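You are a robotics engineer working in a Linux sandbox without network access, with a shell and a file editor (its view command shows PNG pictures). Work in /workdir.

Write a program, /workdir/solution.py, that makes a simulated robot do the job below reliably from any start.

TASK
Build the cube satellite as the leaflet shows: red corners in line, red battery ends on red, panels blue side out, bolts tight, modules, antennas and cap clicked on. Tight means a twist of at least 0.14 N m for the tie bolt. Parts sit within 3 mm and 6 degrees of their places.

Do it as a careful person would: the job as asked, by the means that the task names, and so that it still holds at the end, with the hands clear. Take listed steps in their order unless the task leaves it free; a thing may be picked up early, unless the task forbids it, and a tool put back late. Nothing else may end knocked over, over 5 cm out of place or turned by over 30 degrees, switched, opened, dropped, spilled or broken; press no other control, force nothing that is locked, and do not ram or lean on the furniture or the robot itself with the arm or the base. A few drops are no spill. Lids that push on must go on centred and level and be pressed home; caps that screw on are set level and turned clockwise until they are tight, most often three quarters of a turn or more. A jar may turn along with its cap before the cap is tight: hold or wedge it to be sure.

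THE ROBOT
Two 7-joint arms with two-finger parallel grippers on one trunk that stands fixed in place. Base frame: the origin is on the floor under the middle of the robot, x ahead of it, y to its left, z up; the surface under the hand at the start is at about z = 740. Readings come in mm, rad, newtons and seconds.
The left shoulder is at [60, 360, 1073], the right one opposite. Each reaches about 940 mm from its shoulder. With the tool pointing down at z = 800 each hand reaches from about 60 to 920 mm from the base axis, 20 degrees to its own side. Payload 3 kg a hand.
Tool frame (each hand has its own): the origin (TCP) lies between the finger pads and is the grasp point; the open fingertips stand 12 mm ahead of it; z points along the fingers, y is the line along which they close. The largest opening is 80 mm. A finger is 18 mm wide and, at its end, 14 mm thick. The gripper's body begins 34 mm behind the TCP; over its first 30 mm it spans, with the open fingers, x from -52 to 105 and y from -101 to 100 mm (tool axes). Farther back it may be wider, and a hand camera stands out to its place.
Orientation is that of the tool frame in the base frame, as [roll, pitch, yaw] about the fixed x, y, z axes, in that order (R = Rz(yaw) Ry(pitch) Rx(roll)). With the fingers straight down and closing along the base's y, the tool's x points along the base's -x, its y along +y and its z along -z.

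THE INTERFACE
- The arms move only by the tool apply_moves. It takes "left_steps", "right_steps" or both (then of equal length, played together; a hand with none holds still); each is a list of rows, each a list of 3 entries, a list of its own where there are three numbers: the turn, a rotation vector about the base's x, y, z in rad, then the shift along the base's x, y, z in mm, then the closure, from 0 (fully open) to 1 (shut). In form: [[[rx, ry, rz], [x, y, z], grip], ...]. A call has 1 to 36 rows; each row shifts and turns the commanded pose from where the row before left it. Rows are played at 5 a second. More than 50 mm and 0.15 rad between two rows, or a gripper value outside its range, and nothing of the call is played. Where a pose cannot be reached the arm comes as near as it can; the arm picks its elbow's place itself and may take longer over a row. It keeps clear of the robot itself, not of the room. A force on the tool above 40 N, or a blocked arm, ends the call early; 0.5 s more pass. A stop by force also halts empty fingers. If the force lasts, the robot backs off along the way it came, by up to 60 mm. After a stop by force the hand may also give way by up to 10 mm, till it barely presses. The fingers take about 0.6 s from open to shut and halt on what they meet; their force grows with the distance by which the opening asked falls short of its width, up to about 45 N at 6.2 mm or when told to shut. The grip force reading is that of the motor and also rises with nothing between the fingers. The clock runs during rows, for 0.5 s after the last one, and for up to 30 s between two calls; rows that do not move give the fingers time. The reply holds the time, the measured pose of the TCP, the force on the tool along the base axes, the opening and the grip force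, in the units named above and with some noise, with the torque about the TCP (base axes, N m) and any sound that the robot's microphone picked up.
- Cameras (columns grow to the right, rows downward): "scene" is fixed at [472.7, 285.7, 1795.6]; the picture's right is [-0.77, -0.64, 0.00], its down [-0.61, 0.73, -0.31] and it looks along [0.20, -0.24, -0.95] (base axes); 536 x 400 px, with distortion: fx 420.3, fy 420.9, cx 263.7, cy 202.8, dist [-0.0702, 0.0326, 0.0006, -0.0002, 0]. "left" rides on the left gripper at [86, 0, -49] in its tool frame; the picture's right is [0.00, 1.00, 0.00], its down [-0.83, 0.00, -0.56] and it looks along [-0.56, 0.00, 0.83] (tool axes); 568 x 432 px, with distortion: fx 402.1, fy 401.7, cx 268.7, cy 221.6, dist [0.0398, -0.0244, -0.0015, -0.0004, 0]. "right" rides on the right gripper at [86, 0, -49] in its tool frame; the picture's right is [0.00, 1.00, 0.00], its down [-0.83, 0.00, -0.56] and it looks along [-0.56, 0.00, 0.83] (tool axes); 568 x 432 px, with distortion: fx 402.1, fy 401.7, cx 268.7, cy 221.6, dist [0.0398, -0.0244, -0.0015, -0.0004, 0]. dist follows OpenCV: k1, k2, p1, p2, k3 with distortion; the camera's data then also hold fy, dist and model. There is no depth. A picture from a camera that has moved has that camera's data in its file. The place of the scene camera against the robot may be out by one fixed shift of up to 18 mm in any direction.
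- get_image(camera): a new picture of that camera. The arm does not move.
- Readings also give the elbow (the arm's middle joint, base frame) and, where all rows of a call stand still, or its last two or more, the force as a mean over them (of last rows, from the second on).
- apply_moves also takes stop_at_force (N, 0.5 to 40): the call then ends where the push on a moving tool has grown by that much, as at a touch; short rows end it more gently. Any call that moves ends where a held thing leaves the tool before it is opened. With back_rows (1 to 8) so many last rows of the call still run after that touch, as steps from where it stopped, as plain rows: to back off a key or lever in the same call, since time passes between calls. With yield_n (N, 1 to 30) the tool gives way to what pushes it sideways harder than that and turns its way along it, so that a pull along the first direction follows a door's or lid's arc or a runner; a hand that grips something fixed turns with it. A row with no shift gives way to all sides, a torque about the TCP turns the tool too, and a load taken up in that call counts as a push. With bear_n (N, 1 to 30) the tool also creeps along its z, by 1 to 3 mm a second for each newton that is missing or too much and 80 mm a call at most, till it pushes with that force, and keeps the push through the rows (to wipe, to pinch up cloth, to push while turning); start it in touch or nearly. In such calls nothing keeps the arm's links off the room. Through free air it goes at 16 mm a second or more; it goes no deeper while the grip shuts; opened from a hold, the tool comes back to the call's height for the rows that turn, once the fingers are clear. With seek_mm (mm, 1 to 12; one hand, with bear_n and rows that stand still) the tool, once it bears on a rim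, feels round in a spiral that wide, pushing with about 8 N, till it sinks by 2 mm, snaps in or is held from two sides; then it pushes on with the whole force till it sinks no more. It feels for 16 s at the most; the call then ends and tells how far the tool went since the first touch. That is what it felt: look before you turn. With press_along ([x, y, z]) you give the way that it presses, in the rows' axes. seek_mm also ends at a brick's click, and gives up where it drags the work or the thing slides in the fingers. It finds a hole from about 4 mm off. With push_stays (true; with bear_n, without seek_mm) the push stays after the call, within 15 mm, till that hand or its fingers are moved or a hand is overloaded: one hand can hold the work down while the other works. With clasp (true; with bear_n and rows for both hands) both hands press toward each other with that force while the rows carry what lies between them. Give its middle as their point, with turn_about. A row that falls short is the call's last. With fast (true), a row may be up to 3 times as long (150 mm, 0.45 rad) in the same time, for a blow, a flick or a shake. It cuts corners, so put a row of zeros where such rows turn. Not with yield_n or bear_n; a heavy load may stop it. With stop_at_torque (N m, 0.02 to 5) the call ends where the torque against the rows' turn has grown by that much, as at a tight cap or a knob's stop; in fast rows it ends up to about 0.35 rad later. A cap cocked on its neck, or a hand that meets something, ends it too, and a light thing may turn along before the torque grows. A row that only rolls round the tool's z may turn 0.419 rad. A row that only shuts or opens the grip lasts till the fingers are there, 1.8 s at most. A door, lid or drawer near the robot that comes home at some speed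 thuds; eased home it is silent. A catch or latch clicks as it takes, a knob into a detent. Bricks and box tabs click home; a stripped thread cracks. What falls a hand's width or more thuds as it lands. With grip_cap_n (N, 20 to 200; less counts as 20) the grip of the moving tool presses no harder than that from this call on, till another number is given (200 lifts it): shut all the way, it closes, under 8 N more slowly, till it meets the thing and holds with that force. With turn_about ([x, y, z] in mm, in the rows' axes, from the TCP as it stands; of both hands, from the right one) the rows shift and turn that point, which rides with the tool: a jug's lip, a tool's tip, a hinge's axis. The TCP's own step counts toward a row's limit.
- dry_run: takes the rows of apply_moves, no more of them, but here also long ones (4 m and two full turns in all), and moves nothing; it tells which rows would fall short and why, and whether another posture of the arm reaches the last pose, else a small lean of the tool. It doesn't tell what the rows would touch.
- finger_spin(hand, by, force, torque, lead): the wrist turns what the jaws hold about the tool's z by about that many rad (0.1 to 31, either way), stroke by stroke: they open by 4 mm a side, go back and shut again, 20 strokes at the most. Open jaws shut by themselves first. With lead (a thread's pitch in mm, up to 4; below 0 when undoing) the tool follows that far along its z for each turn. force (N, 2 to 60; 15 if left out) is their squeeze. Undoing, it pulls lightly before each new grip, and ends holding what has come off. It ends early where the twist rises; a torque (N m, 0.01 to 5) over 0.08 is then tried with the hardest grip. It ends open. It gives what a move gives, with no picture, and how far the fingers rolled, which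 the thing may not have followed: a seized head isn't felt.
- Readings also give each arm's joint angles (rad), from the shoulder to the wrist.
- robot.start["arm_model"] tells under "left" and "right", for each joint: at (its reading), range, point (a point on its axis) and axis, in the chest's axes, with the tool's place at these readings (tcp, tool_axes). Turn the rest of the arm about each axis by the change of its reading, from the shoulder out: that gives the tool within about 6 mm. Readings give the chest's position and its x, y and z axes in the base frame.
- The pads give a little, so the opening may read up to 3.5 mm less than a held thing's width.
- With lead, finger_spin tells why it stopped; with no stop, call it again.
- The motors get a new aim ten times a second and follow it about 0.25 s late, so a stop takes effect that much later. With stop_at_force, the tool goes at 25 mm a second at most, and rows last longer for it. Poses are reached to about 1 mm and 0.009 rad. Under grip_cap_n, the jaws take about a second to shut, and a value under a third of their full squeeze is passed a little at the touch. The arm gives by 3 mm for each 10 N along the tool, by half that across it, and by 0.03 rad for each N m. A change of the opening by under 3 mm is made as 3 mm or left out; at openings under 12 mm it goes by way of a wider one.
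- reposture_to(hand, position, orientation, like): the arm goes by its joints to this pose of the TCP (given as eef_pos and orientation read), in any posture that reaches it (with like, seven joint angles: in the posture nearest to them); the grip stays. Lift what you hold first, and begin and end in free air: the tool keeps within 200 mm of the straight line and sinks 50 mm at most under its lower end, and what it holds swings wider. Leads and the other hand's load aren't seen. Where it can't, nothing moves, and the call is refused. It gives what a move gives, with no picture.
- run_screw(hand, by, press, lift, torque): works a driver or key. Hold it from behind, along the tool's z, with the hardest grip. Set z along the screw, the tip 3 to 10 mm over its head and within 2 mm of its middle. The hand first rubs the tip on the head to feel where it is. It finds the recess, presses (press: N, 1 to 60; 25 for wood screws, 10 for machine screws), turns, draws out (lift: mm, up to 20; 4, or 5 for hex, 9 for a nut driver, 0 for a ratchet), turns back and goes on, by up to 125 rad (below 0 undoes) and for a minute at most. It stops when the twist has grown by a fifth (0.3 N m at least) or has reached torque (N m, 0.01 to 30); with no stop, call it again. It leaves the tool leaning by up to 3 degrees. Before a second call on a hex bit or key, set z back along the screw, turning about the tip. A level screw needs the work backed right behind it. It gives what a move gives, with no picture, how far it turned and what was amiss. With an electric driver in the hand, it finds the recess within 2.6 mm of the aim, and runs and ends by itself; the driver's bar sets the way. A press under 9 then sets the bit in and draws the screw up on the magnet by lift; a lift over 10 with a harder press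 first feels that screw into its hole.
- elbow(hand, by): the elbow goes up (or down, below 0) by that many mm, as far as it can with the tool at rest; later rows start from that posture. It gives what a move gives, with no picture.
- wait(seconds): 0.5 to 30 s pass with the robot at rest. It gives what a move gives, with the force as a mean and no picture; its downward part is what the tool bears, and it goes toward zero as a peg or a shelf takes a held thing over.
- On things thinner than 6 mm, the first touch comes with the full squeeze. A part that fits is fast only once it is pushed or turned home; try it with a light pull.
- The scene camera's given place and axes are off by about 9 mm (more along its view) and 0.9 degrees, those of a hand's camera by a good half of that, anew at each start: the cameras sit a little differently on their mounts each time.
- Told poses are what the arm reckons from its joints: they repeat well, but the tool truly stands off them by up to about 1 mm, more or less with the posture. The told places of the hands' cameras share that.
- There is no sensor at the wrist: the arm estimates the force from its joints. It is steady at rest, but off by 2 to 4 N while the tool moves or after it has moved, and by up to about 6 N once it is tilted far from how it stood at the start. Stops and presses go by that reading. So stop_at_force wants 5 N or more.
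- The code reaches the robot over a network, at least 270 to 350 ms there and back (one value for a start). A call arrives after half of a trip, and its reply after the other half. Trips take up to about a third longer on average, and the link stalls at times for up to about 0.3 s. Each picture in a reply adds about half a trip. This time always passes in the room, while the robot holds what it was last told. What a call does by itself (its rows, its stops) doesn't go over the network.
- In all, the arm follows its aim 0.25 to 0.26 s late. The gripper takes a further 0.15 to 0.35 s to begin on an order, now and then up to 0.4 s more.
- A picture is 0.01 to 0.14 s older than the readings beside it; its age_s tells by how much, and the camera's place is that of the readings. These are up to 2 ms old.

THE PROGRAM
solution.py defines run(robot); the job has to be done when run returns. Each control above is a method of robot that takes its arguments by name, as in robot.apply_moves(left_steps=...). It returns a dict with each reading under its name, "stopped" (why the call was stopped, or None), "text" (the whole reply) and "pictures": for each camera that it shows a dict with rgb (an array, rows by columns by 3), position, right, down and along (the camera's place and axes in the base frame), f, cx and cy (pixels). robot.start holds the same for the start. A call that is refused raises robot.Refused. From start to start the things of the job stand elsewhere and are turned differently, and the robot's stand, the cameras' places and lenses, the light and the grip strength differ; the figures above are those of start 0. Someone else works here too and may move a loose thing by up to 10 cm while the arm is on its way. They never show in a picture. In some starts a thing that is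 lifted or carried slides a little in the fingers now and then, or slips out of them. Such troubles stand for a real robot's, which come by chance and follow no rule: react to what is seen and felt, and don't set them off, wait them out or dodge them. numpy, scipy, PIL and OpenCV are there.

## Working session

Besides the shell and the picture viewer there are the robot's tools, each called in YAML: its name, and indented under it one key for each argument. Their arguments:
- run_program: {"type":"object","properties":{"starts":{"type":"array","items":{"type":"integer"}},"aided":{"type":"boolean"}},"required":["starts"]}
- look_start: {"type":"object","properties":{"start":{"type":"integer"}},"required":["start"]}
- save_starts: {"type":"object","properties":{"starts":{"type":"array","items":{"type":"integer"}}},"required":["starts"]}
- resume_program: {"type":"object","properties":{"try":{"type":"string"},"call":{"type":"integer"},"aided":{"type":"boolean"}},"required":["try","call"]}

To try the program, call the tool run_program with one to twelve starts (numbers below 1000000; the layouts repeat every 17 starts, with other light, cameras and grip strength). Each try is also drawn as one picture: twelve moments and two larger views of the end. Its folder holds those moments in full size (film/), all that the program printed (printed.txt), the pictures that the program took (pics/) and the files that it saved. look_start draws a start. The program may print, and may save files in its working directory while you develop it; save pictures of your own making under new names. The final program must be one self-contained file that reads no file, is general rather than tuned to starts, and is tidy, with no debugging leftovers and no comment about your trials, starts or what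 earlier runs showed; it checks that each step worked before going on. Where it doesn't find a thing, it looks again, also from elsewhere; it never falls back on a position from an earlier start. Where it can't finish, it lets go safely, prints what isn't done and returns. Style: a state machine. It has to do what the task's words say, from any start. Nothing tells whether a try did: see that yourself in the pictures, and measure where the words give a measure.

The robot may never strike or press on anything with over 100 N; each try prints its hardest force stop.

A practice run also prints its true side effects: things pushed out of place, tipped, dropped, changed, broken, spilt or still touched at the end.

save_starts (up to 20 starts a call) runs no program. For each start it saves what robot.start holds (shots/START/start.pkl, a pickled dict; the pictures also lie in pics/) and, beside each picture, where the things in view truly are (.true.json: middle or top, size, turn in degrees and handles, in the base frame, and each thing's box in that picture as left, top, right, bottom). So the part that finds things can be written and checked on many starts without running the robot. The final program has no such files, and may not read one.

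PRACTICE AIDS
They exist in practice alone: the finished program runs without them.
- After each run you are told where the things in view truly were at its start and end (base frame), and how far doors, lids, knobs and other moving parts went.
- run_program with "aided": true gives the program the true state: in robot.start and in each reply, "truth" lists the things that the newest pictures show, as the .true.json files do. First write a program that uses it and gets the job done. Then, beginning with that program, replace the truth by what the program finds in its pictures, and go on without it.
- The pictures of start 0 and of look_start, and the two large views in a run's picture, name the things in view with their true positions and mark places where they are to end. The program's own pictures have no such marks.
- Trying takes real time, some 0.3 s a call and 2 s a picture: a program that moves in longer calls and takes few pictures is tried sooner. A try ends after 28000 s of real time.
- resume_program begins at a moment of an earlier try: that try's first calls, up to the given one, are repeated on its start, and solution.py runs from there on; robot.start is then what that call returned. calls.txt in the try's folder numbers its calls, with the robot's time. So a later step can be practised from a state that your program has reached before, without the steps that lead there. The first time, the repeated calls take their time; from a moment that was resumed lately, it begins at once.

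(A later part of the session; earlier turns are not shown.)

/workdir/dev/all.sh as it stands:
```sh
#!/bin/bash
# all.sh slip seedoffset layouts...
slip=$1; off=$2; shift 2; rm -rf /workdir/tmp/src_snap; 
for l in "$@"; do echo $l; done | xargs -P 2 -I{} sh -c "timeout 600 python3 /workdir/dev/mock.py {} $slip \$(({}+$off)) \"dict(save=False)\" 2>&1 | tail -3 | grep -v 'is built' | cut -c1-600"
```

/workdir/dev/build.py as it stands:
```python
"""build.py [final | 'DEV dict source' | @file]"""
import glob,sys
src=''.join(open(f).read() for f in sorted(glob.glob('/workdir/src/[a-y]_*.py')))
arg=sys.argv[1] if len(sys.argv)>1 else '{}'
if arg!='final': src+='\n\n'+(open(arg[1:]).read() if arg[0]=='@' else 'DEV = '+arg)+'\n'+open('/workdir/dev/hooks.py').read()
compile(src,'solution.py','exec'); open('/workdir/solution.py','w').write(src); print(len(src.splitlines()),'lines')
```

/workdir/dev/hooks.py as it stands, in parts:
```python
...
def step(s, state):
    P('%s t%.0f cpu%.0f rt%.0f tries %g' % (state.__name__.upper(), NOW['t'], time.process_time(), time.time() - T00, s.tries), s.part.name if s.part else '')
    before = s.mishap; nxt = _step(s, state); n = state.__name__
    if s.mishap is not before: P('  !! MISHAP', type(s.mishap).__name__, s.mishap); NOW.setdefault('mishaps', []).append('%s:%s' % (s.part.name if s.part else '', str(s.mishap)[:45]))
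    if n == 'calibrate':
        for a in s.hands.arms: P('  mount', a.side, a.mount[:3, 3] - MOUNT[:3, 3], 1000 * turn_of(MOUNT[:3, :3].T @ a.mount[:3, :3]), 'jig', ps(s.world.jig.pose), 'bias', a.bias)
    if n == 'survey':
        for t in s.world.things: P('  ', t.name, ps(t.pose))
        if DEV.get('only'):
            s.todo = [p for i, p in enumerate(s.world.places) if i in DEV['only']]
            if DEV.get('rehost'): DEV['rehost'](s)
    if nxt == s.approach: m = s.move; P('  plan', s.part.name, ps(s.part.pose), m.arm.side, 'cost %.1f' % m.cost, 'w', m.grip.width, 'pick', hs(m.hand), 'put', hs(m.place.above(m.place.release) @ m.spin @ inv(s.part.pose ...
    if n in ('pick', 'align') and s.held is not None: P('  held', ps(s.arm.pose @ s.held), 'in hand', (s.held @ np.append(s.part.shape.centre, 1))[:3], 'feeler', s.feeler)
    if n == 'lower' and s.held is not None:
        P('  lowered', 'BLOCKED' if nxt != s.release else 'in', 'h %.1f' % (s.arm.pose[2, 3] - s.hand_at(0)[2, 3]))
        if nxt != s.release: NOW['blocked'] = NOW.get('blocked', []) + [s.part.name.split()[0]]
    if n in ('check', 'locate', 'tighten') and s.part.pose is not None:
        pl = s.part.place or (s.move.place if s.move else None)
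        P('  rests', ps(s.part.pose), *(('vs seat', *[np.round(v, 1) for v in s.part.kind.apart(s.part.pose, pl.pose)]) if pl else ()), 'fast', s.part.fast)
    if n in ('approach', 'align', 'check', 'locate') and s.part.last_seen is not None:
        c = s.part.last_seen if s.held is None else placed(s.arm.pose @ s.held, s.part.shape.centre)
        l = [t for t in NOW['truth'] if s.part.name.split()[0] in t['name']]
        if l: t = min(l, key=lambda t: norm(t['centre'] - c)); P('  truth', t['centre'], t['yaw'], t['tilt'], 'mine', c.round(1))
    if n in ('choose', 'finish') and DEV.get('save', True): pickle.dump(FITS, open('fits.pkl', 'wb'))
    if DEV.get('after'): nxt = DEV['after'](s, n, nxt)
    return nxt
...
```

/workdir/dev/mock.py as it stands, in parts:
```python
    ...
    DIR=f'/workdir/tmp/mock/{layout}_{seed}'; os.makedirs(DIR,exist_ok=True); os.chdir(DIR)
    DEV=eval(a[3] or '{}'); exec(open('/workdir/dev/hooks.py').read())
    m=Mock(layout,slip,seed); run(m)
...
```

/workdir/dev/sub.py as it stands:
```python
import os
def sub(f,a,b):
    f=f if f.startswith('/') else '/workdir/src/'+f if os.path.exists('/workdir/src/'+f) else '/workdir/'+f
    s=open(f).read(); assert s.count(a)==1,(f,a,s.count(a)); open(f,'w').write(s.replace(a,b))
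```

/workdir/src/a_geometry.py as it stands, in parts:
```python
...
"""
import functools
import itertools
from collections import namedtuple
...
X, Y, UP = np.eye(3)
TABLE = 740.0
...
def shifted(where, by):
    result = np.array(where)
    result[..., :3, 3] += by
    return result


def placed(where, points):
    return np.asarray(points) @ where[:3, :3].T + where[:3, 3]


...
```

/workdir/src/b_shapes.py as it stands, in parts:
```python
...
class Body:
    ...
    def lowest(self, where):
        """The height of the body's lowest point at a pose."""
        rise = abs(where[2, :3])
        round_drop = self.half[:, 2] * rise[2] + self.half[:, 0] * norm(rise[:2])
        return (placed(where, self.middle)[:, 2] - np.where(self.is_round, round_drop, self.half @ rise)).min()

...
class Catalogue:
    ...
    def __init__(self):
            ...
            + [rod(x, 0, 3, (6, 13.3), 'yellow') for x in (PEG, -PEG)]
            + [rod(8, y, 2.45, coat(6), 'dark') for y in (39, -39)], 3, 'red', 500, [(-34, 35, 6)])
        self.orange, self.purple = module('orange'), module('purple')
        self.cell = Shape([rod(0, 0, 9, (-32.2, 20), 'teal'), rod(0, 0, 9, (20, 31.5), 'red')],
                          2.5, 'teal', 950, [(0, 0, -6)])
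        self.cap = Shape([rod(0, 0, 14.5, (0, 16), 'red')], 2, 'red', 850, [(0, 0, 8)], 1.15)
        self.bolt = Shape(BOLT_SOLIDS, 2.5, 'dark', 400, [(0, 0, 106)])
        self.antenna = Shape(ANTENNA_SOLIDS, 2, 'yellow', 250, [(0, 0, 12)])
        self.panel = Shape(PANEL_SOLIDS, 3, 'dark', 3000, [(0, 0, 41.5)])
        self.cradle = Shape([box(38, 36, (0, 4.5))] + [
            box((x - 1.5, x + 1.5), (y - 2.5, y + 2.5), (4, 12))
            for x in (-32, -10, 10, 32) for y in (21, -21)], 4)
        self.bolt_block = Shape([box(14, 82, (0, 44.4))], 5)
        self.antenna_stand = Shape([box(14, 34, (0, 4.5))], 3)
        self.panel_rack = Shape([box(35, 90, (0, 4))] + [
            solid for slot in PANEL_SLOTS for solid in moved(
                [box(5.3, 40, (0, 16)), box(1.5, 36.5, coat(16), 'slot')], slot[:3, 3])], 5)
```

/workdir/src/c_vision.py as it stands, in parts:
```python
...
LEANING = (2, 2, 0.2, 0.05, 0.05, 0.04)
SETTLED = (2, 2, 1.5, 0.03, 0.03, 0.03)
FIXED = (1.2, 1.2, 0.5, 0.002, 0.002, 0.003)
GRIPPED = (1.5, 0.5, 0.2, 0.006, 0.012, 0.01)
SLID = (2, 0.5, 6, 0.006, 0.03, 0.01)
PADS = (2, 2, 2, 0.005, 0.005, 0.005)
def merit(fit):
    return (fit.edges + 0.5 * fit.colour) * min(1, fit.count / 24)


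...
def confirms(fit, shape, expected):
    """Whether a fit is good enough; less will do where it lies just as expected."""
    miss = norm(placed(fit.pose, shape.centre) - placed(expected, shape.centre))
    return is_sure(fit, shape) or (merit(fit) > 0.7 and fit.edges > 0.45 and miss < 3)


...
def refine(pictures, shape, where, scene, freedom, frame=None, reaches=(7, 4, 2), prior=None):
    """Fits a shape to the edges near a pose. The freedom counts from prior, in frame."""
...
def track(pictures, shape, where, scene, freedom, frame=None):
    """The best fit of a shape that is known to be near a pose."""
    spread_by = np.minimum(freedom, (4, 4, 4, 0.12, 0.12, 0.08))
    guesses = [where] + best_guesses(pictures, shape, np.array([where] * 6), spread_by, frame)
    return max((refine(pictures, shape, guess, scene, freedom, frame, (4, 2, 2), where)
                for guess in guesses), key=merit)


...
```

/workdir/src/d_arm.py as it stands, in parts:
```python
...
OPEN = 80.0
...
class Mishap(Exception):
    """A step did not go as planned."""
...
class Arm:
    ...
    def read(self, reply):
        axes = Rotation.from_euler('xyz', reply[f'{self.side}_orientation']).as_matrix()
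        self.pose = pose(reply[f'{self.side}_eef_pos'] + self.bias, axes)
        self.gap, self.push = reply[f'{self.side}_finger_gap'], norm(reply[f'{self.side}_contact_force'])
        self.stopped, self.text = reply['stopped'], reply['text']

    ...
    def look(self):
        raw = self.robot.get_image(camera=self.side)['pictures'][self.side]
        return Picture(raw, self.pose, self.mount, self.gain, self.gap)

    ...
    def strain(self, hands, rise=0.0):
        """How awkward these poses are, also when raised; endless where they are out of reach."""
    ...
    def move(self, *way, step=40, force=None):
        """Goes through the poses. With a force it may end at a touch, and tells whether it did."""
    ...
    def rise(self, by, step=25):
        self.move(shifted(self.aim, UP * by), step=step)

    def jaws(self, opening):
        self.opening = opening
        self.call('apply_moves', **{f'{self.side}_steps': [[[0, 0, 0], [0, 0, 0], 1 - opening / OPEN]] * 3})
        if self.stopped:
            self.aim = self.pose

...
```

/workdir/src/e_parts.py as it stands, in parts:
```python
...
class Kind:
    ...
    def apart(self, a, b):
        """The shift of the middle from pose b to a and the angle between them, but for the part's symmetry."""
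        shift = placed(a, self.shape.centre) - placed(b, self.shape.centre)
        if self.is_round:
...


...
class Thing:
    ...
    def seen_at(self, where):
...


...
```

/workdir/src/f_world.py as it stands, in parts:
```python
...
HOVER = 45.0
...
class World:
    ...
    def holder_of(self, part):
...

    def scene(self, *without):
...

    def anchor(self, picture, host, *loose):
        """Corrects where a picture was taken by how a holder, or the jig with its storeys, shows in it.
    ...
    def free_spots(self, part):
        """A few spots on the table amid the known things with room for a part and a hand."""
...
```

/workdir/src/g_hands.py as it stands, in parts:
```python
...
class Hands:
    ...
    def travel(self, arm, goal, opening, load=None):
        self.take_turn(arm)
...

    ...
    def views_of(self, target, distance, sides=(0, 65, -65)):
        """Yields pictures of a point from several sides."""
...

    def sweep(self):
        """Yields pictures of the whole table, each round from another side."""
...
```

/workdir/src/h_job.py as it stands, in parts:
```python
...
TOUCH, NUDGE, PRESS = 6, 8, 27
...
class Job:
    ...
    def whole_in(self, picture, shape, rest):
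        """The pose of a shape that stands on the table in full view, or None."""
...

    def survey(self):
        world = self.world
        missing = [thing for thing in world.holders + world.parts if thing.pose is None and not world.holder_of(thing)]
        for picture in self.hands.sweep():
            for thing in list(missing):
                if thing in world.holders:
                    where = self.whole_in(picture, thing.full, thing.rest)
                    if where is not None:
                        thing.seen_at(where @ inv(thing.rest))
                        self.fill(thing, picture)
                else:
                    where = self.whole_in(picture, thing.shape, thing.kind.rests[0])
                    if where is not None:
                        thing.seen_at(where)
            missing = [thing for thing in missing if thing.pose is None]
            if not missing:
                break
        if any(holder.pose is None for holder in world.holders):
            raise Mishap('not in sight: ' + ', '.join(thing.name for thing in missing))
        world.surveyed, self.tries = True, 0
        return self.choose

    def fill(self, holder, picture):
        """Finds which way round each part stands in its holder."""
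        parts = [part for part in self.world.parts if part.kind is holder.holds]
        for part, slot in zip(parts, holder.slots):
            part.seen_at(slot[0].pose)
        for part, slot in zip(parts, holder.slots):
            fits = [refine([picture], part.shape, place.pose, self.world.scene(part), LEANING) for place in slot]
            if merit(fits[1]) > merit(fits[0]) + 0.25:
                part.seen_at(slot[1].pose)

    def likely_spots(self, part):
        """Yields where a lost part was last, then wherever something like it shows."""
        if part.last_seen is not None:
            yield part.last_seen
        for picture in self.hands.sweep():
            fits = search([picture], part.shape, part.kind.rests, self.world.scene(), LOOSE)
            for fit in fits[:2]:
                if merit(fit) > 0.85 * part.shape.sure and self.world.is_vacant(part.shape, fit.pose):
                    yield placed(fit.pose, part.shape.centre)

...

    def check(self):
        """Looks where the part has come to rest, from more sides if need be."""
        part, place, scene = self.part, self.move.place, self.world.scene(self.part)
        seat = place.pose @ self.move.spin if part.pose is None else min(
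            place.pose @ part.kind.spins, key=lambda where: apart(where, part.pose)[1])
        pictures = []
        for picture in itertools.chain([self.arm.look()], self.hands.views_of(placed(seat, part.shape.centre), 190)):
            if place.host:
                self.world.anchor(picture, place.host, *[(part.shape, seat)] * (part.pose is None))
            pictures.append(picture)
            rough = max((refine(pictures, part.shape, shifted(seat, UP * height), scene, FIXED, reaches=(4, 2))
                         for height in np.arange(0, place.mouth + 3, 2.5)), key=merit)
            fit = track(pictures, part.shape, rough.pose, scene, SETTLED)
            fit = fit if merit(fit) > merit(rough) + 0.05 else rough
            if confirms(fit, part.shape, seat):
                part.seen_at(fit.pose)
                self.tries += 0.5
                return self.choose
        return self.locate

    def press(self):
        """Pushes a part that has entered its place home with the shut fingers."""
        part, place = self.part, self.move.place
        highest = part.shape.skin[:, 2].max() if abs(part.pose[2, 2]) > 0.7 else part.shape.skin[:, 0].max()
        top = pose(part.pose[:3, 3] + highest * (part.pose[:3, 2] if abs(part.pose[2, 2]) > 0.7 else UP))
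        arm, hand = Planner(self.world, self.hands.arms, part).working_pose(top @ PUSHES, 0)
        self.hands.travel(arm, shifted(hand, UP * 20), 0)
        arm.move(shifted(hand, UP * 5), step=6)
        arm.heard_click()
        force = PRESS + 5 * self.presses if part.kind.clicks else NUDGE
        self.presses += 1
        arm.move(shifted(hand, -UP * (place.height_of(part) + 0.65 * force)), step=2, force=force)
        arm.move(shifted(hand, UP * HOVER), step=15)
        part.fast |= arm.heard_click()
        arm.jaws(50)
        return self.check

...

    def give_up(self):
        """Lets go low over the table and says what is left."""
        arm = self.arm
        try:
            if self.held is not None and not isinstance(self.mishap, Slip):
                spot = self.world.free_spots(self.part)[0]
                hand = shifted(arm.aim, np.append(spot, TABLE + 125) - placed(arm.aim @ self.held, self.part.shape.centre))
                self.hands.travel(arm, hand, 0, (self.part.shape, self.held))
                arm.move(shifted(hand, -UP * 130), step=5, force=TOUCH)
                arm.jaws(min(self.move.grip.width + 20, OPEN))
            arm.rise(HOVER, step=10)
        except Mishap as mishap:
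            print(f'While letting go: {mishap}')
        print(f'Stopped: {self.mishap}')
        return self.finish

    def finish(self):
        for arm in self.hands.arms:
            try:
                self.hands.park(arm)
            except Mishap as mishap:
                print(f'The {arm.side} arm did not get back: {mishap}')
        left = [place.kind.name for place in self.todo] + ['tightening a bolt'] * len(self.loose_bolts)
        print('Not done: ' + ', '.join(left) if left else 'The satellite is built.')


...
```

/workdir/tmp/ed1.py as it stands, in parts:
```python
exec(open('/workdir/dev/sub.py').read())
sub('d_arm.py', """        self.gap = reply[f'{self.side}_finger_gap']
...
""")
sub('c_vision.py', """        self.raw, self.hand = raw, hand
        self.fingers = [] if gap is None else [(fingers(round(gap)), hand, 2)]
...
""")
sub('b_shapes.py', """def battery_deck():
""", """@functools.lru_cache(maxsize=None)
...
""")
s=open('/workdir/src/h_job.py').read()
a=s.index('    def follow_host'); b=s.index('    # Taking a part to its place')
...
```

```bash
cd /workdir; cat > tmp/ed2.py <<'EOF'
exec(open('/workdir/dev/sub.py').read())
s=open('/workdir/src/h_job.py').read()
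a=s.index('    def survey(self):'); b=s.index('    def likely_spots')
s=s[:a]+'''    def survey(self):
        world = self.world
        missing = [thing for thing in world.holders + world.parts if thing.pose is None and not world.holder_of(thing)]
        for picture in self.hands.sweep():
            for thing in missing:
                if thing in world.holders:
                    self.find_holder(thing, picture)
                else:
                    where = self.whole_in(picture, thing.shape, thing.kind.rests[0])
                    if where is not None:
                        thing.seen_at(where)
            missing = [thing for thing in missing if thing.pose is None]
            if not missing:
                break
        if any(holder.pose is None for holder in world.holders):
            raise Mishap('not in sight: ' + ', '.join(thing.name for thing in missing))
        return self.take_stock

    def find_holder(self, holder, picture):
        """Finds a full holder anew, and which way round each part stands in it."""
        parts = [part for part in self.world.parts if part.kind is holder.holds]
        for thing in [holder] + parts:
            thing.pose = None
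        where = self.whole_in(picture, holder.full, holder.rest)
        if where is None:
            return False
        holder.seen_at(where @ inv(holder.rest))
        for part, slot in zip(parts, holder.slots):
            part.seen_at(slot[0].pose)
        for part, slot in zip(parts, holder.slots):
            fits = [refine([picture], part.shape, place.pose, self.world.scene(part), LEANING) for place in slot]
            if merit(fits[1]) > merit(fits[0]) + 0.25:
                part.seen_at(slot[1].pose)
        return True

    def take_stock(self):
        """Looks straight at each holder, since at a picture's edge one slot may pass for the next."""
        for holder in self.world.holders:
            pictures = self.hands.views_of(placed(holder.pose @ holder.rest, holder.full.centre), 290)
            if not any(self.find_holder(holder, picture) for picture in pictures):
                raise Mishap(f'the {holder.name} is not where it seemed')
        self.world.surveyed, self.tries = True, 0
        return self.choose

'''+s[b:]
a=s.index('    def give_up(self):'); b=s.index('    def finish(self):')
s=s[:a]+'''    def give_up(self):
        """Says why it stops. What the hand still holds is let go in touch with the table, or with what is below."""
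        print(f'Stopped: {self.mishap}')
        arm = self.arm
        if self.held is not None and not isinstance(self.mishap, Slip):
            shape = self.part.shape
            for spot in self.world.free_spots(self.part):
                hand = shifted(arm.aim, np.append(spot, TABLE + 100) - placed(arm.aim @ self.held, shape.centre))
                if np.isfinite(arm.strain(hand)):
                    with contextlib.suppress(Mishap):
                        self.hands.travel(arm, hand, 0, (shape, self.held))
                        break
            with contextlib.suppress(Mishap):
                drop = shape.lowest(arm.aim @ self.held) - TABLE + 3
                arm.move(shifted(arm.aim, -UP * drop), step=5, force=TOUCH)
            arm.jaws(min(self.move.grip.width + 12, OPEN))
        with contextlib.suppress(Mishap):
            arm.rise(HOVER, step=10)
        return self.finish

'''+s[b:]
open('/workdir/src/h_job.py','w').write(s)
sub('a_geometry.py','import functools\n','import contextlib\nimport functools\n')
sub('dev/hooks.py',"    if n == 'survey':","    if n == 'take_stock':")
EOF
python3 tmp/ed2.py; dev/all.sh 0 0 2 14;  grep -n "plan\|MISHAP\|@@\|BLOCKED" tmp/mock/2_2/out.txt | cut -c1-200 | sed -n 9,50p
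```

```text
Not done: panel, top plate, bolt, bolt, bolt, bolt, cap, antenna, antenna
t961 rt209 blocked  | mishaps ['panel:no grip takes the panel to its place', 'panel:the panel is not in sight', 'panel:the panel is not where it was', 'panel:no grip takes the panel to its place', 'panel:the panel is not where it was']
14 14 undone ['top plate', 'bolt', 'bolt', 'bolt', 'bolt', 'cap', 'antenna', 'antenna'] []
Not done: panel, top plate, bolt, bolt, bolt, bolt, cap, antenna, antenna
t1463 rt539 blocked panel | mishaps ['panel:no grip takes the panel to its place', 'panel:no grip takes the panel to its place', 'panel:the panel is not where it was', 'panel:the panel is not where it was', 'panel:the panel is not where it was', 'panel:no grip takes the panel to its place', 'panel:the panel is not where it was', 'panel:no grip takes the panel to its place']
2 2 undone ['top plate', 'bolt', 'bolt', 'bolt', 'bolt', 'cap', 'antenna', 'antenna'] []
469:  plan panel (820.3 -216.1 744.1 y0.3 t0.1) right cost 5.7 w 2 pick (820.4 -218.2 819.0 y-90 l36) put (768.0 146.4 872.9 y-180 l36) to (770.0 146.4 762.0 y-90.0 t0.0) FINAL
509:  plan panel (868.3 -215.8 744.1 y0.3 t0.1) right cost 7.3 w 70.4 pick (867.6 -215.9 818.5 y-180 l12) put (819.6 -216.1 818.5 y-180 l12) to (820.3 -216.1 744.1 y0.3 t0.1) RELAY
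547:  plan panel (820.0 -216.0 744.1 y0.3 t0.1) right cost 3.9 w 2 pick (820.1 -218.0 819.0 y-90 l36) put (768.0 146.4 872.9 y-180 l36) to (770.0 146.4 762.0 y-90.0 t0.0) FINAL
575:  lowered BLOCKED h 93.0
607:  plan panel (819.8 -124.1 744.2 y0.3 t0.1) right cost 9.9 w 70.4 pick (819.5 -124.1 818.6 y-180 l6) put (820.7 -216.1 818.6 y0 l6) to (820.3 -216.1 744.1 y-179.7 t0.1) RELAY
646:  plan panel (819.6 -215.7 744.0 y-179.7 t0.1) right cost 5.9 w 70.4 pick (817.6 -215.8 817.8 y-180 l36) put (814.4 100.0 871.8 y-180 l36) to (816.4 100.0 762.0 y-180.0 t0.0) FINAL
686:  plan panel (867.8 -123.8 744.1 y0.3 t0.1) right cost 2.7 w 70.4 pick (866.4 -123.9 818.3 y-180 l24) put (770.0 52.1 872.2 y-90 l24) to (770.0 53.6 762.0 y90.0 t0.0) FINAL
728:  !! MISHAP Mishap no grip takes the panel to its place
846:  !! MISHAP Mishap no grip takes the panel to its place
941:  plan panel (752.6 408.1 739.2 y-162.1 t32.3) left cost 1.0 w 70.4 pick (715.1 419.6 802.5 y12 l-23) put (722.9 100.0 872.4 y-180 l12) to (723.6 100.0 762.0 y0.0 t0.0) FINAL
946:  !! MISHAP Mishap the panel is not where it was
1124:  plan panel (753.2 396.5 744.2 y-161.8 t34.2) left cost 1.2 w 70.4 pick (714.6 411.5 806.1 y11 l-25) put (722.9 100.0 872.4 y-180 l12) to (723.6 100.0 762.0 y0.0 t0.0) FINAL
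1129:  !! MISHAP Mishap the panel is not where it was
1163:  plan panel (747.1 408.6 748.7 y-161.7 t32.2) left cost 1.0 w 70.4 pick (709.4 419.1 812.1 y12 l-22) put (722.9 100.0 872.4 y-180 l12) to (723.6 100.0 762.0 y0.0 t0.0) FINAL
1168:  !! MISHAP Mishap the panel is not where it was
1422:  !! MISHAP Mishap no grip takes the panel to its place
1467:  plan panel (748.7 402.9 749.5 y-162.2 t31.8) left cost 1.0 w 70.4 pick (711.1 412.0 813.1 y12 l-22) put (722.9 100.0 872.4 y-180 l12) to (723.6 100.0 762.0 y0.0 t0.0) FINAL
1472:  !! MISHAP Mishap the panel is not where it was
1699:  !! MISHAP Mishap no grip takes the panel to its place
```

```bash
cd /workdir; sed -n 469,510p tmp/mock/2_2/out.txt | cut -c1-200;  grep -n "plan panel\|MISHAP\|@@\|BLOCKED" tmp/mock/14_14/out.txt | cut -c1-200 | head
```

```text
  plan panel (820.3 -216.1 744.1 y0.3 t0.1) right cost 5.7 w 2 pick (820.4 -218.2 819.0 y-90 l36) put (768.0 146.4 872.9 y-180 l36) to (770.0 146.4 762.0 y-90.0 t0.0) FINAL
APPROACH t304 cpu38 rt38 tries 0 panel
      #183 l n21 (400.0 520.0 1003.0 y0 l0) gap 50.0 gf 0 F [0, 0, 0]
      #185 r n20 (820.3 -218.2 864.0 y-90 l36) gap 14.0 gf 0 F [0, 0, 0]
      #186 look r (820.3 -218.2 864.0 y-90 l36)
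    [215] track panel (820.8 -216.1 744.1 y0.2 t0.4) e0.90 c0.50 n166 d[ 0.5  0.  -0. ] 0.1s
  truth [ 820.7 -216.   785.4] 0.0 1.0 mine [ 821.1 -216.1  785.5]
PICK t315 cpu38 rt38 tries 0 panel
      #187 r n2 (821.3 -218.2 856.0 y-90 l36) gap 14.0 gf 0 F [0, 0, 0]
      #188 r n9 f7 (821.3 -218.2 819.0 y-90 l36) gap 14.0 gf 0 F [0, 0, 0]
      #189 r n3 (821.3 -218.2 819.0 y-90 l36) gap 1.5 gf 0 F [0, 0, 0]
      #190 r n2 (821.3 -218.2 827.0 y-90 l36) gap 1.5 gf 0 F [0, 0, 0]
  held (820.8 -216.1 752.1 y0.1 t0.4) in hand [-17.98  -0.02  28.3 ] feeler 0
CARRY t322 cpu38 rt38 tries 0 panel
      #191 r n36 (777.1 84.2 936.8 y134 l30) gap 1.5 gf 0 F [0, 0, 0]
      #192 r n10 (767.9 146.4 929.9 y-180 l36) gap 1.5 gf 0 F [0, 0, 0]
ALIGN t332 cpu38 rt38 tries 0 panel
      #193 look r (767.9 146.4 929.9 y-180 l36)
    [216] track panel (769.9 144.2 855.0 y-90.5 t0.2) e0.84 c0.50 n80 d[-0.1 -2.2  0. ] 0.0s
    [217] track panel (770.0 146.2 856.8 y-90.0 t0.1) e0.81 c0.50 n52 d[-0.  -0.2  1.8] 0.1s
    [218] track panel (769.9 146.1 850.7 y-89.9 t0.1) e0.78 c0.50 n46 d[-0.1 -0.3  1.7] 0.1s
    [219] track None (769.8 100.3 761.8 y-0.0 t0.0) e0.88 c0.99 n608 d[-0.2  0.4 -0.2] 0.2s
  held (769.9 144.2 855.0 y-90.5 t0.2) in hand [-18.08   1.98  28.23] feeler 0
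  truth [770.2 146.5 896.3] 0 0 mine [769.9 144.4 896.4]
LOWER t333 cpu38 rt38 tries 0 panel
      #194 r n3 (767.9 148.6 923.7 y-180 l36) gap 1.5 gf 0 F [0, 0, 0]
      #195 r n8 f6 (767.8 148.6 913.7 y-179 l36) gap 1.5 gf 0 F [0, 0, 0]
      #196 r n12 f7 (767.8 148.6 872.7 y-180 l36) gap 1.5 gf 0 F [0, 0, 0]
  lowered in h 36.0
RELEASE t340 cpu38 rt38 tries 0 panel
      #197 r n3 (767.8 148.6 872.7 y-180 l36) gap 14.0 gf 0 F [0, 0, 0]
      #198 r n4 (767.8 148.6 887.7 y-180 l36) gap 14.0 gf 0 F [0, 0, 0]
      #199 r n3 (767.8 148.6 917.7 y-180 l36) gap 14.0 gf 0 F [0, 0, 0]
CHECK t345 cpu38 rt38 tries 0 panel
      #200 look r (767.8 148.6 917.7 y-180 l36)
    [220] track None (769.7 100.2 761.8 y-0.0 t0.1) e0.90 c0.99 n641 d[-0.3  0.3 -0.2] 0.2s
    [256] track panel (770.2 143.1 764.5 y-90.4 t0.8) e0.91 c0.50 n257 d[ 0.2 -3.3 -0. ] 0.1s
  rests (770.2 143.1 764.5 y-90.4 t0.8) vs seat [ 0.3 -2.7  2.5] 0.8 fast False
  truth [770.  146.7 803.4] -90.0 0.0 mine [770.3 143.7 805.9]
CHOOSE t345 cpu39 rt39 tries 0.5 panel
  plan panel (868.3 -215.8 744.1 y0.3 t0.1) right cost 7.3 w 70.4 pick (867.6 -215.9 818.5 y-180 l12) put (819.6 -216.1 818.5 y-180 l12) to (820.3 -216.1 744.1 y0.3 t0.1) RELAY
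APPROACH t345 cpu39 rt39 tries 0.5 panel
467:  plan panel (820.1 -216.3 744.0 y0.2 t0.1) right cost 5.8 w 2 pick (820.0 -218.4 818.8 y-90 l36) put (768.0 146.3 872.9 y180 l36) to (770.0 146.3 762.0 y-90.1 t0.0) FINAL
507:  plan panel (868.1 -216.2 744.1 y0.2 t0.1) right cost 7.4 w 70.4 pick (867.3 -216.2 818.5 y-180 l12) put (819.3 -216.3 818.4 y-180 l12) to (820.1 -216.3 744.0 y0.2 t0.1) RELAY
545:  plan panel (819.9 -216.1 744.0 y0.1 t0.1) right cost 4.0 w 2 pick (819.8 -218.1 818.8 y-90 l36) put (768.0 146.3 872.9 y180 l36) to (770.0 146.3 762.0 y-90.1 t0.0) FINAL
592:  plan panel (819.9 -124.3 744.0 y0.2 t0.1) right cost 9.9 w 70.4 pick (819.4 -124.3 818.5 y-180 l6) put (820.4 -216.3 818.5 y0 l6) to (820.1 -216.3 744.0 y-179.8 t0.1) RELAY
631:  plan panel (820.0 -216.3 744.0 y-179.9 t0.1) right cost 6.0 w 70.4 pick (817.8 -216.3 817.8 y-180 l36) put (814.3 99.9 871.8 y180 l36) to (816.4 99.9 762.0 y179.9 t0.0) FINAL
671:  plan panel (867.9 -124.2 744.0 y0.2 t0.1) right cost 2.7 w 70.4 pick (866.3 -124.2 818.2 y-180 l24) put (769.9 52.1 872.2 y-90 l24) to (769.9 53.5 762.0 y89.9 t0.0) FINAL
713:  !! MISHAP Mishap no grip takes the panel to its place
887:  !! MISHAP Mishap the panel is not in sight
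975:  plan panel (716.5 -111.6 748.6 y-0.1 t6.1) right cost 3.6 w 70.4 pick (709.6 -117.2 822.2 y179 l29) put (722.2 100.0 872.2 y180 l24) to (723.6 100.0 762.0 y-0.1 t0.0) FINAL
981:  !! MISHAP Mishap the panel is not where it was
```

```bash
cd /workdir; cat > tmp/ed3.py <<'EOF'
exec(open('/workdir/dev/sub.py').read())
sub('c_vision.py','GRIPPED = (1.5, 0.5,','GRIPPED = (1.5, 0.08,')
sub('c_vision.py','SLID = (2, 0.5,','SLID = (2, 0.08,')
sub('b_shapes.py',"'dark', 3000, [(0, 0, 41.5)])","'dark', 3000, [(0, 0, 41.5)], 1.1)")
s=open('/workdir/src/h_job.py').read()
a=s.index('    def check(self):'); b=s.index('    def press(self):')
s=s[:a]+'''    def check(self):
        """Looks where the part has come to rest; from more sides unless it seems to be on its seat."""
        part, place, scene = self.part, self.move.place, self.world.scene(self.part)
        seat = place.pose @ self.move.spin if part.pose is None else min(
            place.pose @ part.kind.spins, key=lambda where: apart(where, part.pose)[1])
        pictures = []
        for picture in itertools.chain([self.arm.look()], self.hands.views_of(placed(seat, part.shape.centre), 190)):
            if place.host:
                self.world.anchor(picture, place.host, (part.shape, seat))
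            pictures.append(picture)
            rough = max((refine(pictures, part.shape, shifted(seat, UP * height), scene, FIXED, reaches=(4, 2))
                         for height in np.arange(0, place.mouth + 3, 2.5)), key=merit)
            fit = track(pictures, part.shape, rough.pose, scene, SETTLED)
            fit = fit if merit(fit) > merit(rough) + 0.05 else rough
            shift, angle = part.kind.apart(fit.pose, seat)
            if confirms(fit, part.shape, seat) and norm(shift[:2]) < 2 and shift[2] < 3 and angle < 4:
                break
        if not confirms(fit, part.shape, seat):
            return self.locate
        part.seen_at(fit.pose)
        self.tries += 0.5
        return self.choose

'''+s[b:]
open('/workdir/src/h_job.py','w').write(s)
EOF
python3 tmp/ed3.py; python3 dev/build.py '{}'; (dev/all.sh 0 0 2 14 13 > tmp/all.txt 2>&1 &)
```

```text
1850 lines
```

run_program:
  starts: [3,5,6,7]
  aided: true

```text
start 3: the program ran to its end; ended at 1565 s after 698 calls; force stops 0; side effects: none; picture: runs/027_start3/film.png
truly, at the start (base frame, mm): yellow battery deck middle [619.0, 250.0, 757.0], turned -80.0 degrees; green computer deck middle [643.0, 448.0, 757.0], turned -103.0 degrees; blue radio deck middle [807.0, 290.0, 757.0], turned -111.0 degrees; top plate middle [801.0, 467.0, 751.0], turned -106.0 degrees; battery cell middle [609.0, -70.0, 755.0], turned -90.0 degrees; battery cell middle [651.0, -69.0, 755.0], turned -92.0 degrees; solar panel middle [820.0, -124.0, 785.0], turned -90.0 degrees; solar panel middle [820.0, -216.0, 785.0], turned -90.0 degrees; solar panel middle [868.0, -124.0, 785.0], turned -90.0 degrees; solar panel middle [870.0, -216.0, 785.0], turned -90.0 degrees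; orange plug in module middle [654.0, -171.0, 750.0], turned -62.0 degrees; purple plug in module middle [598.0, -179.0, 750.0], turned -87.0 degrees; tie bolt middle [730.0, -50.0, 800.0], turned -90.0 degrees; tie bolt middle [730.0, -94.0, 800.0], turned -90.0 degrees; tie bolt middle [730.0, -138.0, 800.0], turned -90.0 degrees; tie bolt middle [730.0, -182.0, 800.0], turned -90.0 degrees
truly, at the end (base frame, mm): yellow battery deck middle [770.0, 100.0, 779.0], turned -90.0 degrees; green computer deck middle [770.0, 100.0, 807.0], turned -90.0 degrees; blue radio deck middle [770.0, 100.0, 835.0], turned -90.0 degrees; top plate middle [770.0, 99.0, 857.0], turned -90.0 degrees; solar panel middle [770.0, 53.0, 803.0], turned 0.0 degrees; solar panel middle [724.0, 99.0, 803.0], turned -90.0 degrees; tie bolt middle [813.0, 143.0, 817.0], turned 74.0 degrees; tie bolt middle [813.0, 57.0, 817.0], turned -75.0 degrees; tie bolt middle [727.0, 57.0, 817.0], turned 60.0 degrees; tie bolt middle [837.0, -183.0, 774.0], turned -84.0 degrees; whip antenna middle [730.0, -245.0, 783.0], turned -90.0 degrees; whip antenna middle [730.0, -285.0, 783.0], turned -90.0 degrees; lens cap middle [641.0, -314.0, 748.0], turned -97.0 degrees
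Stopped: no grip takes the bolt to its place
Not done: bolt, cap, antenna, antenna, tightening a bolt, tightening a bolt, tightening a bolt
t1564 rt2908 blocked orange,purple,purple,panel,panel,panel,panel,panel,panel,panel,panel,panel,panel,panel,panel,panel,panel,bolt,bolt,bolt,bolt,bolt,bolt,bolt,bolt,bolt,bolt,bolt,bolt,bolt,bolt,bolt,bolt,bolt,bolt,bolt,bolt | mishaps ['panel:the hand did not arrive', 'bolt:no grip takes the bolt to its place', 'bolt:no grip takes the bolt to its place', 'bolt:no grip takes the bolt to its place', 'bolt:no grip takes the bolt to its place', 'bolt:no grip takes the bolt to its place', 'bolt:no grip takes the bolt to its place', 'bolt:no grip takes the bolt to its place', 'bolt:no grip takes the bolt to its place']

start 5: the program ran to its end; ended at 1434 s after 470 calls; force stops 0; side effects: none; picture: runs/027_start5/film.png
truly, at the start (base frame, mm): yellow battery deck middle [623.0, 253.0, 757.0], turned -91.0 degrees; green computer deck middle [632.0, 434.0, 757.0], turned -118.0 degrees; blue radio deck middle [750.0, 274.0, 757.0], turned -92.0 degrees; top plate middle [792.0, 446.0, 751.0], turned -89.0 degrees; battery cell middle [609.0, -70.0, 755.0], turned -90.0 degrees; battery cell middle [651.0, -70.0, 755.0], turned -90.0 degrees; solar panel middle [820.0, -124.0, 785.0], turned -90.0 degrees; solar panel middle [820.0, -216.0, 785.0], turned -90.0 degrees; solar panel middle [868.0, -124.0, 785.0], turned -90.0 degrees; solar panel middle [870.0, -216.0, 785.0], turned -90.0 degrees; orange plug in module middle [685.0, -216.0, 750.0], turned -101.0 degrees; purple plug in module middle [656.0, -147.0, 750.0], turned -118.0 degrees; tie bolt middle [730.0, -50.0, 800.0], turned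 -90.0 degrees; tie bolt middle [730.0, -94.0, 800.0], turned -90.0 degrees; tie bolt middle [730.0, -138.0, 800.0], turned -90.0 degrees; tie bolt middle [730.0, -182.0, 800.0], turned -90.0 degrees
truly, at the end (base frame, mm): yellow battery deck middle [770.0, 99.0, 779.0], turned -90.0 degrees; green computer deck middle [770.0, 99.0, 807.0], turned -90.0 degrees; blue radio deck middle [770.0, 99.0, 835.0], turned -90.0 degrees; top plate middle [770.0, 99.0, 857.0], turned -90.0 degrees; solar panel middle [816.0, 99.0, 803.0], turned 90.0 degrees; solar panel middle [770.0, 53.0, 803.0], turned 0.0 degrees; solar panel middle [663.0, 80.0, 747.0], turned -85.0 degrees; tie bolt middle [813.0, 143.0, 817.0], turned 75.0 degrees; tie bolt middle [813.0, 57.0, 817.0], turned -45.0 degrees; tie bolt middle [727.0, 143.0, 817.0], turned 120.0 degrees; tie bolt middle [727.0, 57.0, 812.0], turned 67.0 degrees; whip antenna middle [730.0, -245.0, 783.0], turned -90.0 degrees; whip antenna middle [730.0, -285.0, 783.0], turned -90.0 degrees; lens cap middle [597.0, -251.0, 748.0], turned -71.0 degrees
Stopped: a bolt is not tight
Not done: cap, antenna, antenna, tightening a bolt, tightening a bolt, tightening a bolt, tightening a bolt
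t1434 rt2791 blocked orange,orange,orange,purple | mishaps ['cell:the fingers met something above the cell', 'cell:the fingers met something above the cell', 'bolt:a bolt is not tight', 'bolt:a bolt is not tight', 'bolt:a bolt is not tight', 'bolt:a bolt is not tight', 'bolt:a bolt is not tight', 'bolt:a bolt is not tight', 'bolt:a bolt is not tight', 'bolt:a bolt is not tight']

start 6: the program ran to its end; ended at 1391 s after 529 calls; force stops 0; side effects: none; picture: runs/027_start6/film.png
truly, at the start (base frame, mm): yellow battery deck middle [648.0, 261.0, 757.0], turned -115.0 degrees; green computer deck middle [645.0, 460.0, 757.0], turned -102.0 degrees; blue radio deck middle [804.0, 275.0, 757.0], turned -105.0 degrees; top plate middle [802.0, 457.0, 751.0], turned -112.0 degrees; battery cell middle [609.0, -70.0, 755.0], turned -90.0 degrees; battery cell middle [651.0, -70.0, 755.0], turned -90.0 degrees; solar panel middle [820.0, -124.0, 785.0], turned -90.0 degrees; solar panel middle [820.0, -216.0, 785.0], turned -90.0 degrees; solar panel middle [868.0, -124.0, 785.0], turned -90.0 degrees; solar panel middle [870.0, -216.0, 785.0], turned -90.0 degrees; orange plug in module middle [618.0, -161.0, 750.0], turned -110.0 degrees; purple plug in module middle [668.0, -262.0, 750.0], turned -78.0 degrees; tie bolt middle [730.0, -50.0, 800.0], turned -90.0 degrees; tie bolt middle [730.0, -94.0, 800.0], turned -90.0 degrees; tie bolt middle [730.0, -138.0, 800.0], turned -90.0 degrees; tie bolt middle [730.0, -182.0, 800.0], turned -90.0 degrees
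truly, at the end (base frame, mm): yellow battery deck middle [770.0, 100.0, 779.0], turned -90.0 degrees; green computer deck middle [770.0, 100.0, 807.0], turned -90.0 degrees; blue radio deck middle [770.0, 100.0, 835.0], turned -90.0 degrees; top plate middle [770.0, 100.0, 857.0], turned -90.0 degrees; solar panel middle [770.0, 146.0, 803.0], turned 180.0 degrees; solar panel middle [770.0, 53.0, 803.0], turned 0.0 degrees; solar panel middle [723.0, 100.0, 803.0], turned -90.0 degrees; tie bolt middle [813.0, 143.0, 812.0], turned 32.0 degrees; tie bolt middle [813.0, 57.0, 817.0], turned -75.0 degrees; tie bolt middle [727.0, 57.0, 817.0], turned 60.0 degrees; tie bolt middle [727.0, 143.0, 817.0], turned 120.0 degrees; whip antenna middle [730.0, -245.0, 783.0], turned -90.0 degrees; whip antenna middle [730.0, -285.0, 783.0], turned -90.0 degrees; lens cap middle [622.0, -269.0, 748.0], turned -77.0 degrees
Stopped: a bolt is not tight
Not done: cap, antenna, antenna, tightening a bolt, tightening a bolt, tightening a bolt, tightening a bolt
t1391 rt2841 blocked orange,orange,orange,orange,orange,orange,orange,orange,orange,orange,purple,purple,purple,purple,purple,purple | mishaps ['bolt:a bolt is not tight', 'bolt:a bolt is not tight', 'bolt:a bolt is not tight', 'bolt:a bolt is not tight', 'bolt:a bolt is not tight', 'bolt:a bolt is not tight', 'bolt:a bolt is not tight', 'bolt:a bolt is not tight']

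start 7: the program ran to its end; ended at 1432 s after 525 calls; force stops 1, the hardest at 40 N; side effects: none; picture: runs/027_start7/film.png
truly, at the start (base frame, mm): yellow battery deck middle [660.0, 298.0, 757.0], turned -66.0 degrees; green computer deck middle [673.0, 433.0, 757.0], turned -91.0 degrees; blue radio deck middle [871.0, 262.0, 757.0], turned -83.0 degrees; top plate middle [852.0, 421.0, 751.0], turned -113.0 degrees; battery cell middle [609.0, -70.0, 755.0], turned -90.0 degrees; battery cell middle [652.0, -66.0, 755.0], turned -90.0 degrees; solar panel middle [820.0, -124.0, 785.0], turned -90.0 degrees; solar panel middle [820.0, -216.0, 785.0], turned -90.0 degrees; solar panel middle [868.0, -124.0, 785.0], turned -90.0 degrees; solar panel middle [870.0, -216.0, 785.0], turned -90.0 degrees; orange plug in module middle [644.0, -183.0, 750.0], turned -90.0 degrees; purple plug in module middle [600.0, -231.0, 750.0], turned -111.0 degrees; tie bolt middle [730.0, -50.0, 800.0], turned -90.0 degrees; tie bolt middle [730.0, -94.0, 800.0], turned -90.0 degrees; tie bolt middle [730.0, -138.0, 800.0], turned -90.0 degrees; tie bolt middle [730.0, -182.0, 800.0], turned -90.0 degrees
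truly, at the end (base frame, mm): yellow battery deck middle [770.0, 100.0, 779.0], turned -90.0 degrees; green computer deck middle [770.0, 100.0, 807.0], turned -90.0 degrees; blue radio deck middle [769.0, 100.0, 835.0], turned -90.0 degrees; top plate middle [852.0, 421.0, 751.0], turned -113.0 degrees; solar panel middle [819.0, -216.0, 785.0], turned 90.0 degrees; solar panel middle [769.0, 147.0, 803.0], turned -180.0 degrees; solar panel middle [868.0, -124.0, 785.0], turned -90.0 degrees; solar panel middle [870.0, -216.0, 785.0], turned -90.0 degrees; purple plug in module middle [743.0, 100.0, 832.0], turned 90.0 degrees; tie bolt middle [730.0, -50.0, 800.0], turned -90.0 degrees; tie bolt middle [730.0, -94.0, 800.0], turned -90.0 degrees; tie bolt middle [730.0, -138.0, 800.0], turned -90.0 degrees; tie bolt middle [730.0, -182.0, 800.0], turned -90.0 degrees; whip antenna middle [730.0, -245.0, 783.0], turned -90.0 degrees; whip antenna middle [730.0, -285.0, 783.0], turned -90.0 degrees; lens cap middle [635.0, -309.0, 748.0], turned -111.0 degrees
Stopped: the panel is not where it was
Not done: panel, panel, panel, top plate, bolt, bolt, bolt, bolt, cap, antenna, antenna
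t1432 rt2432 blocked yellow,orange,orange,orange,orange,orange,orange,orange,orange,orange,orange,purple,panel,panel,panel | mishaps ['blue deck:the fingers met something above the blue deck', 'blue deck:the fingers met something above the blue deck', 'blue deck:the fingers met something above the blue deck', 'blue deck:the fingers met something above the blue deck', 'blue deck:the fingers met something above the blue deck', 'panel:no grip takes the panel to its place', 'panel:no grip takes the panel to its place', 'panel:no grip takes the panel to its place', 'panel:the panel is not where it was', 'panel:no grip takes the panel to its place', 'panel:no grip takes the panel to its place', 'panel:no grip takes the panel to its place', 'panel:the panel is not where it was']
```

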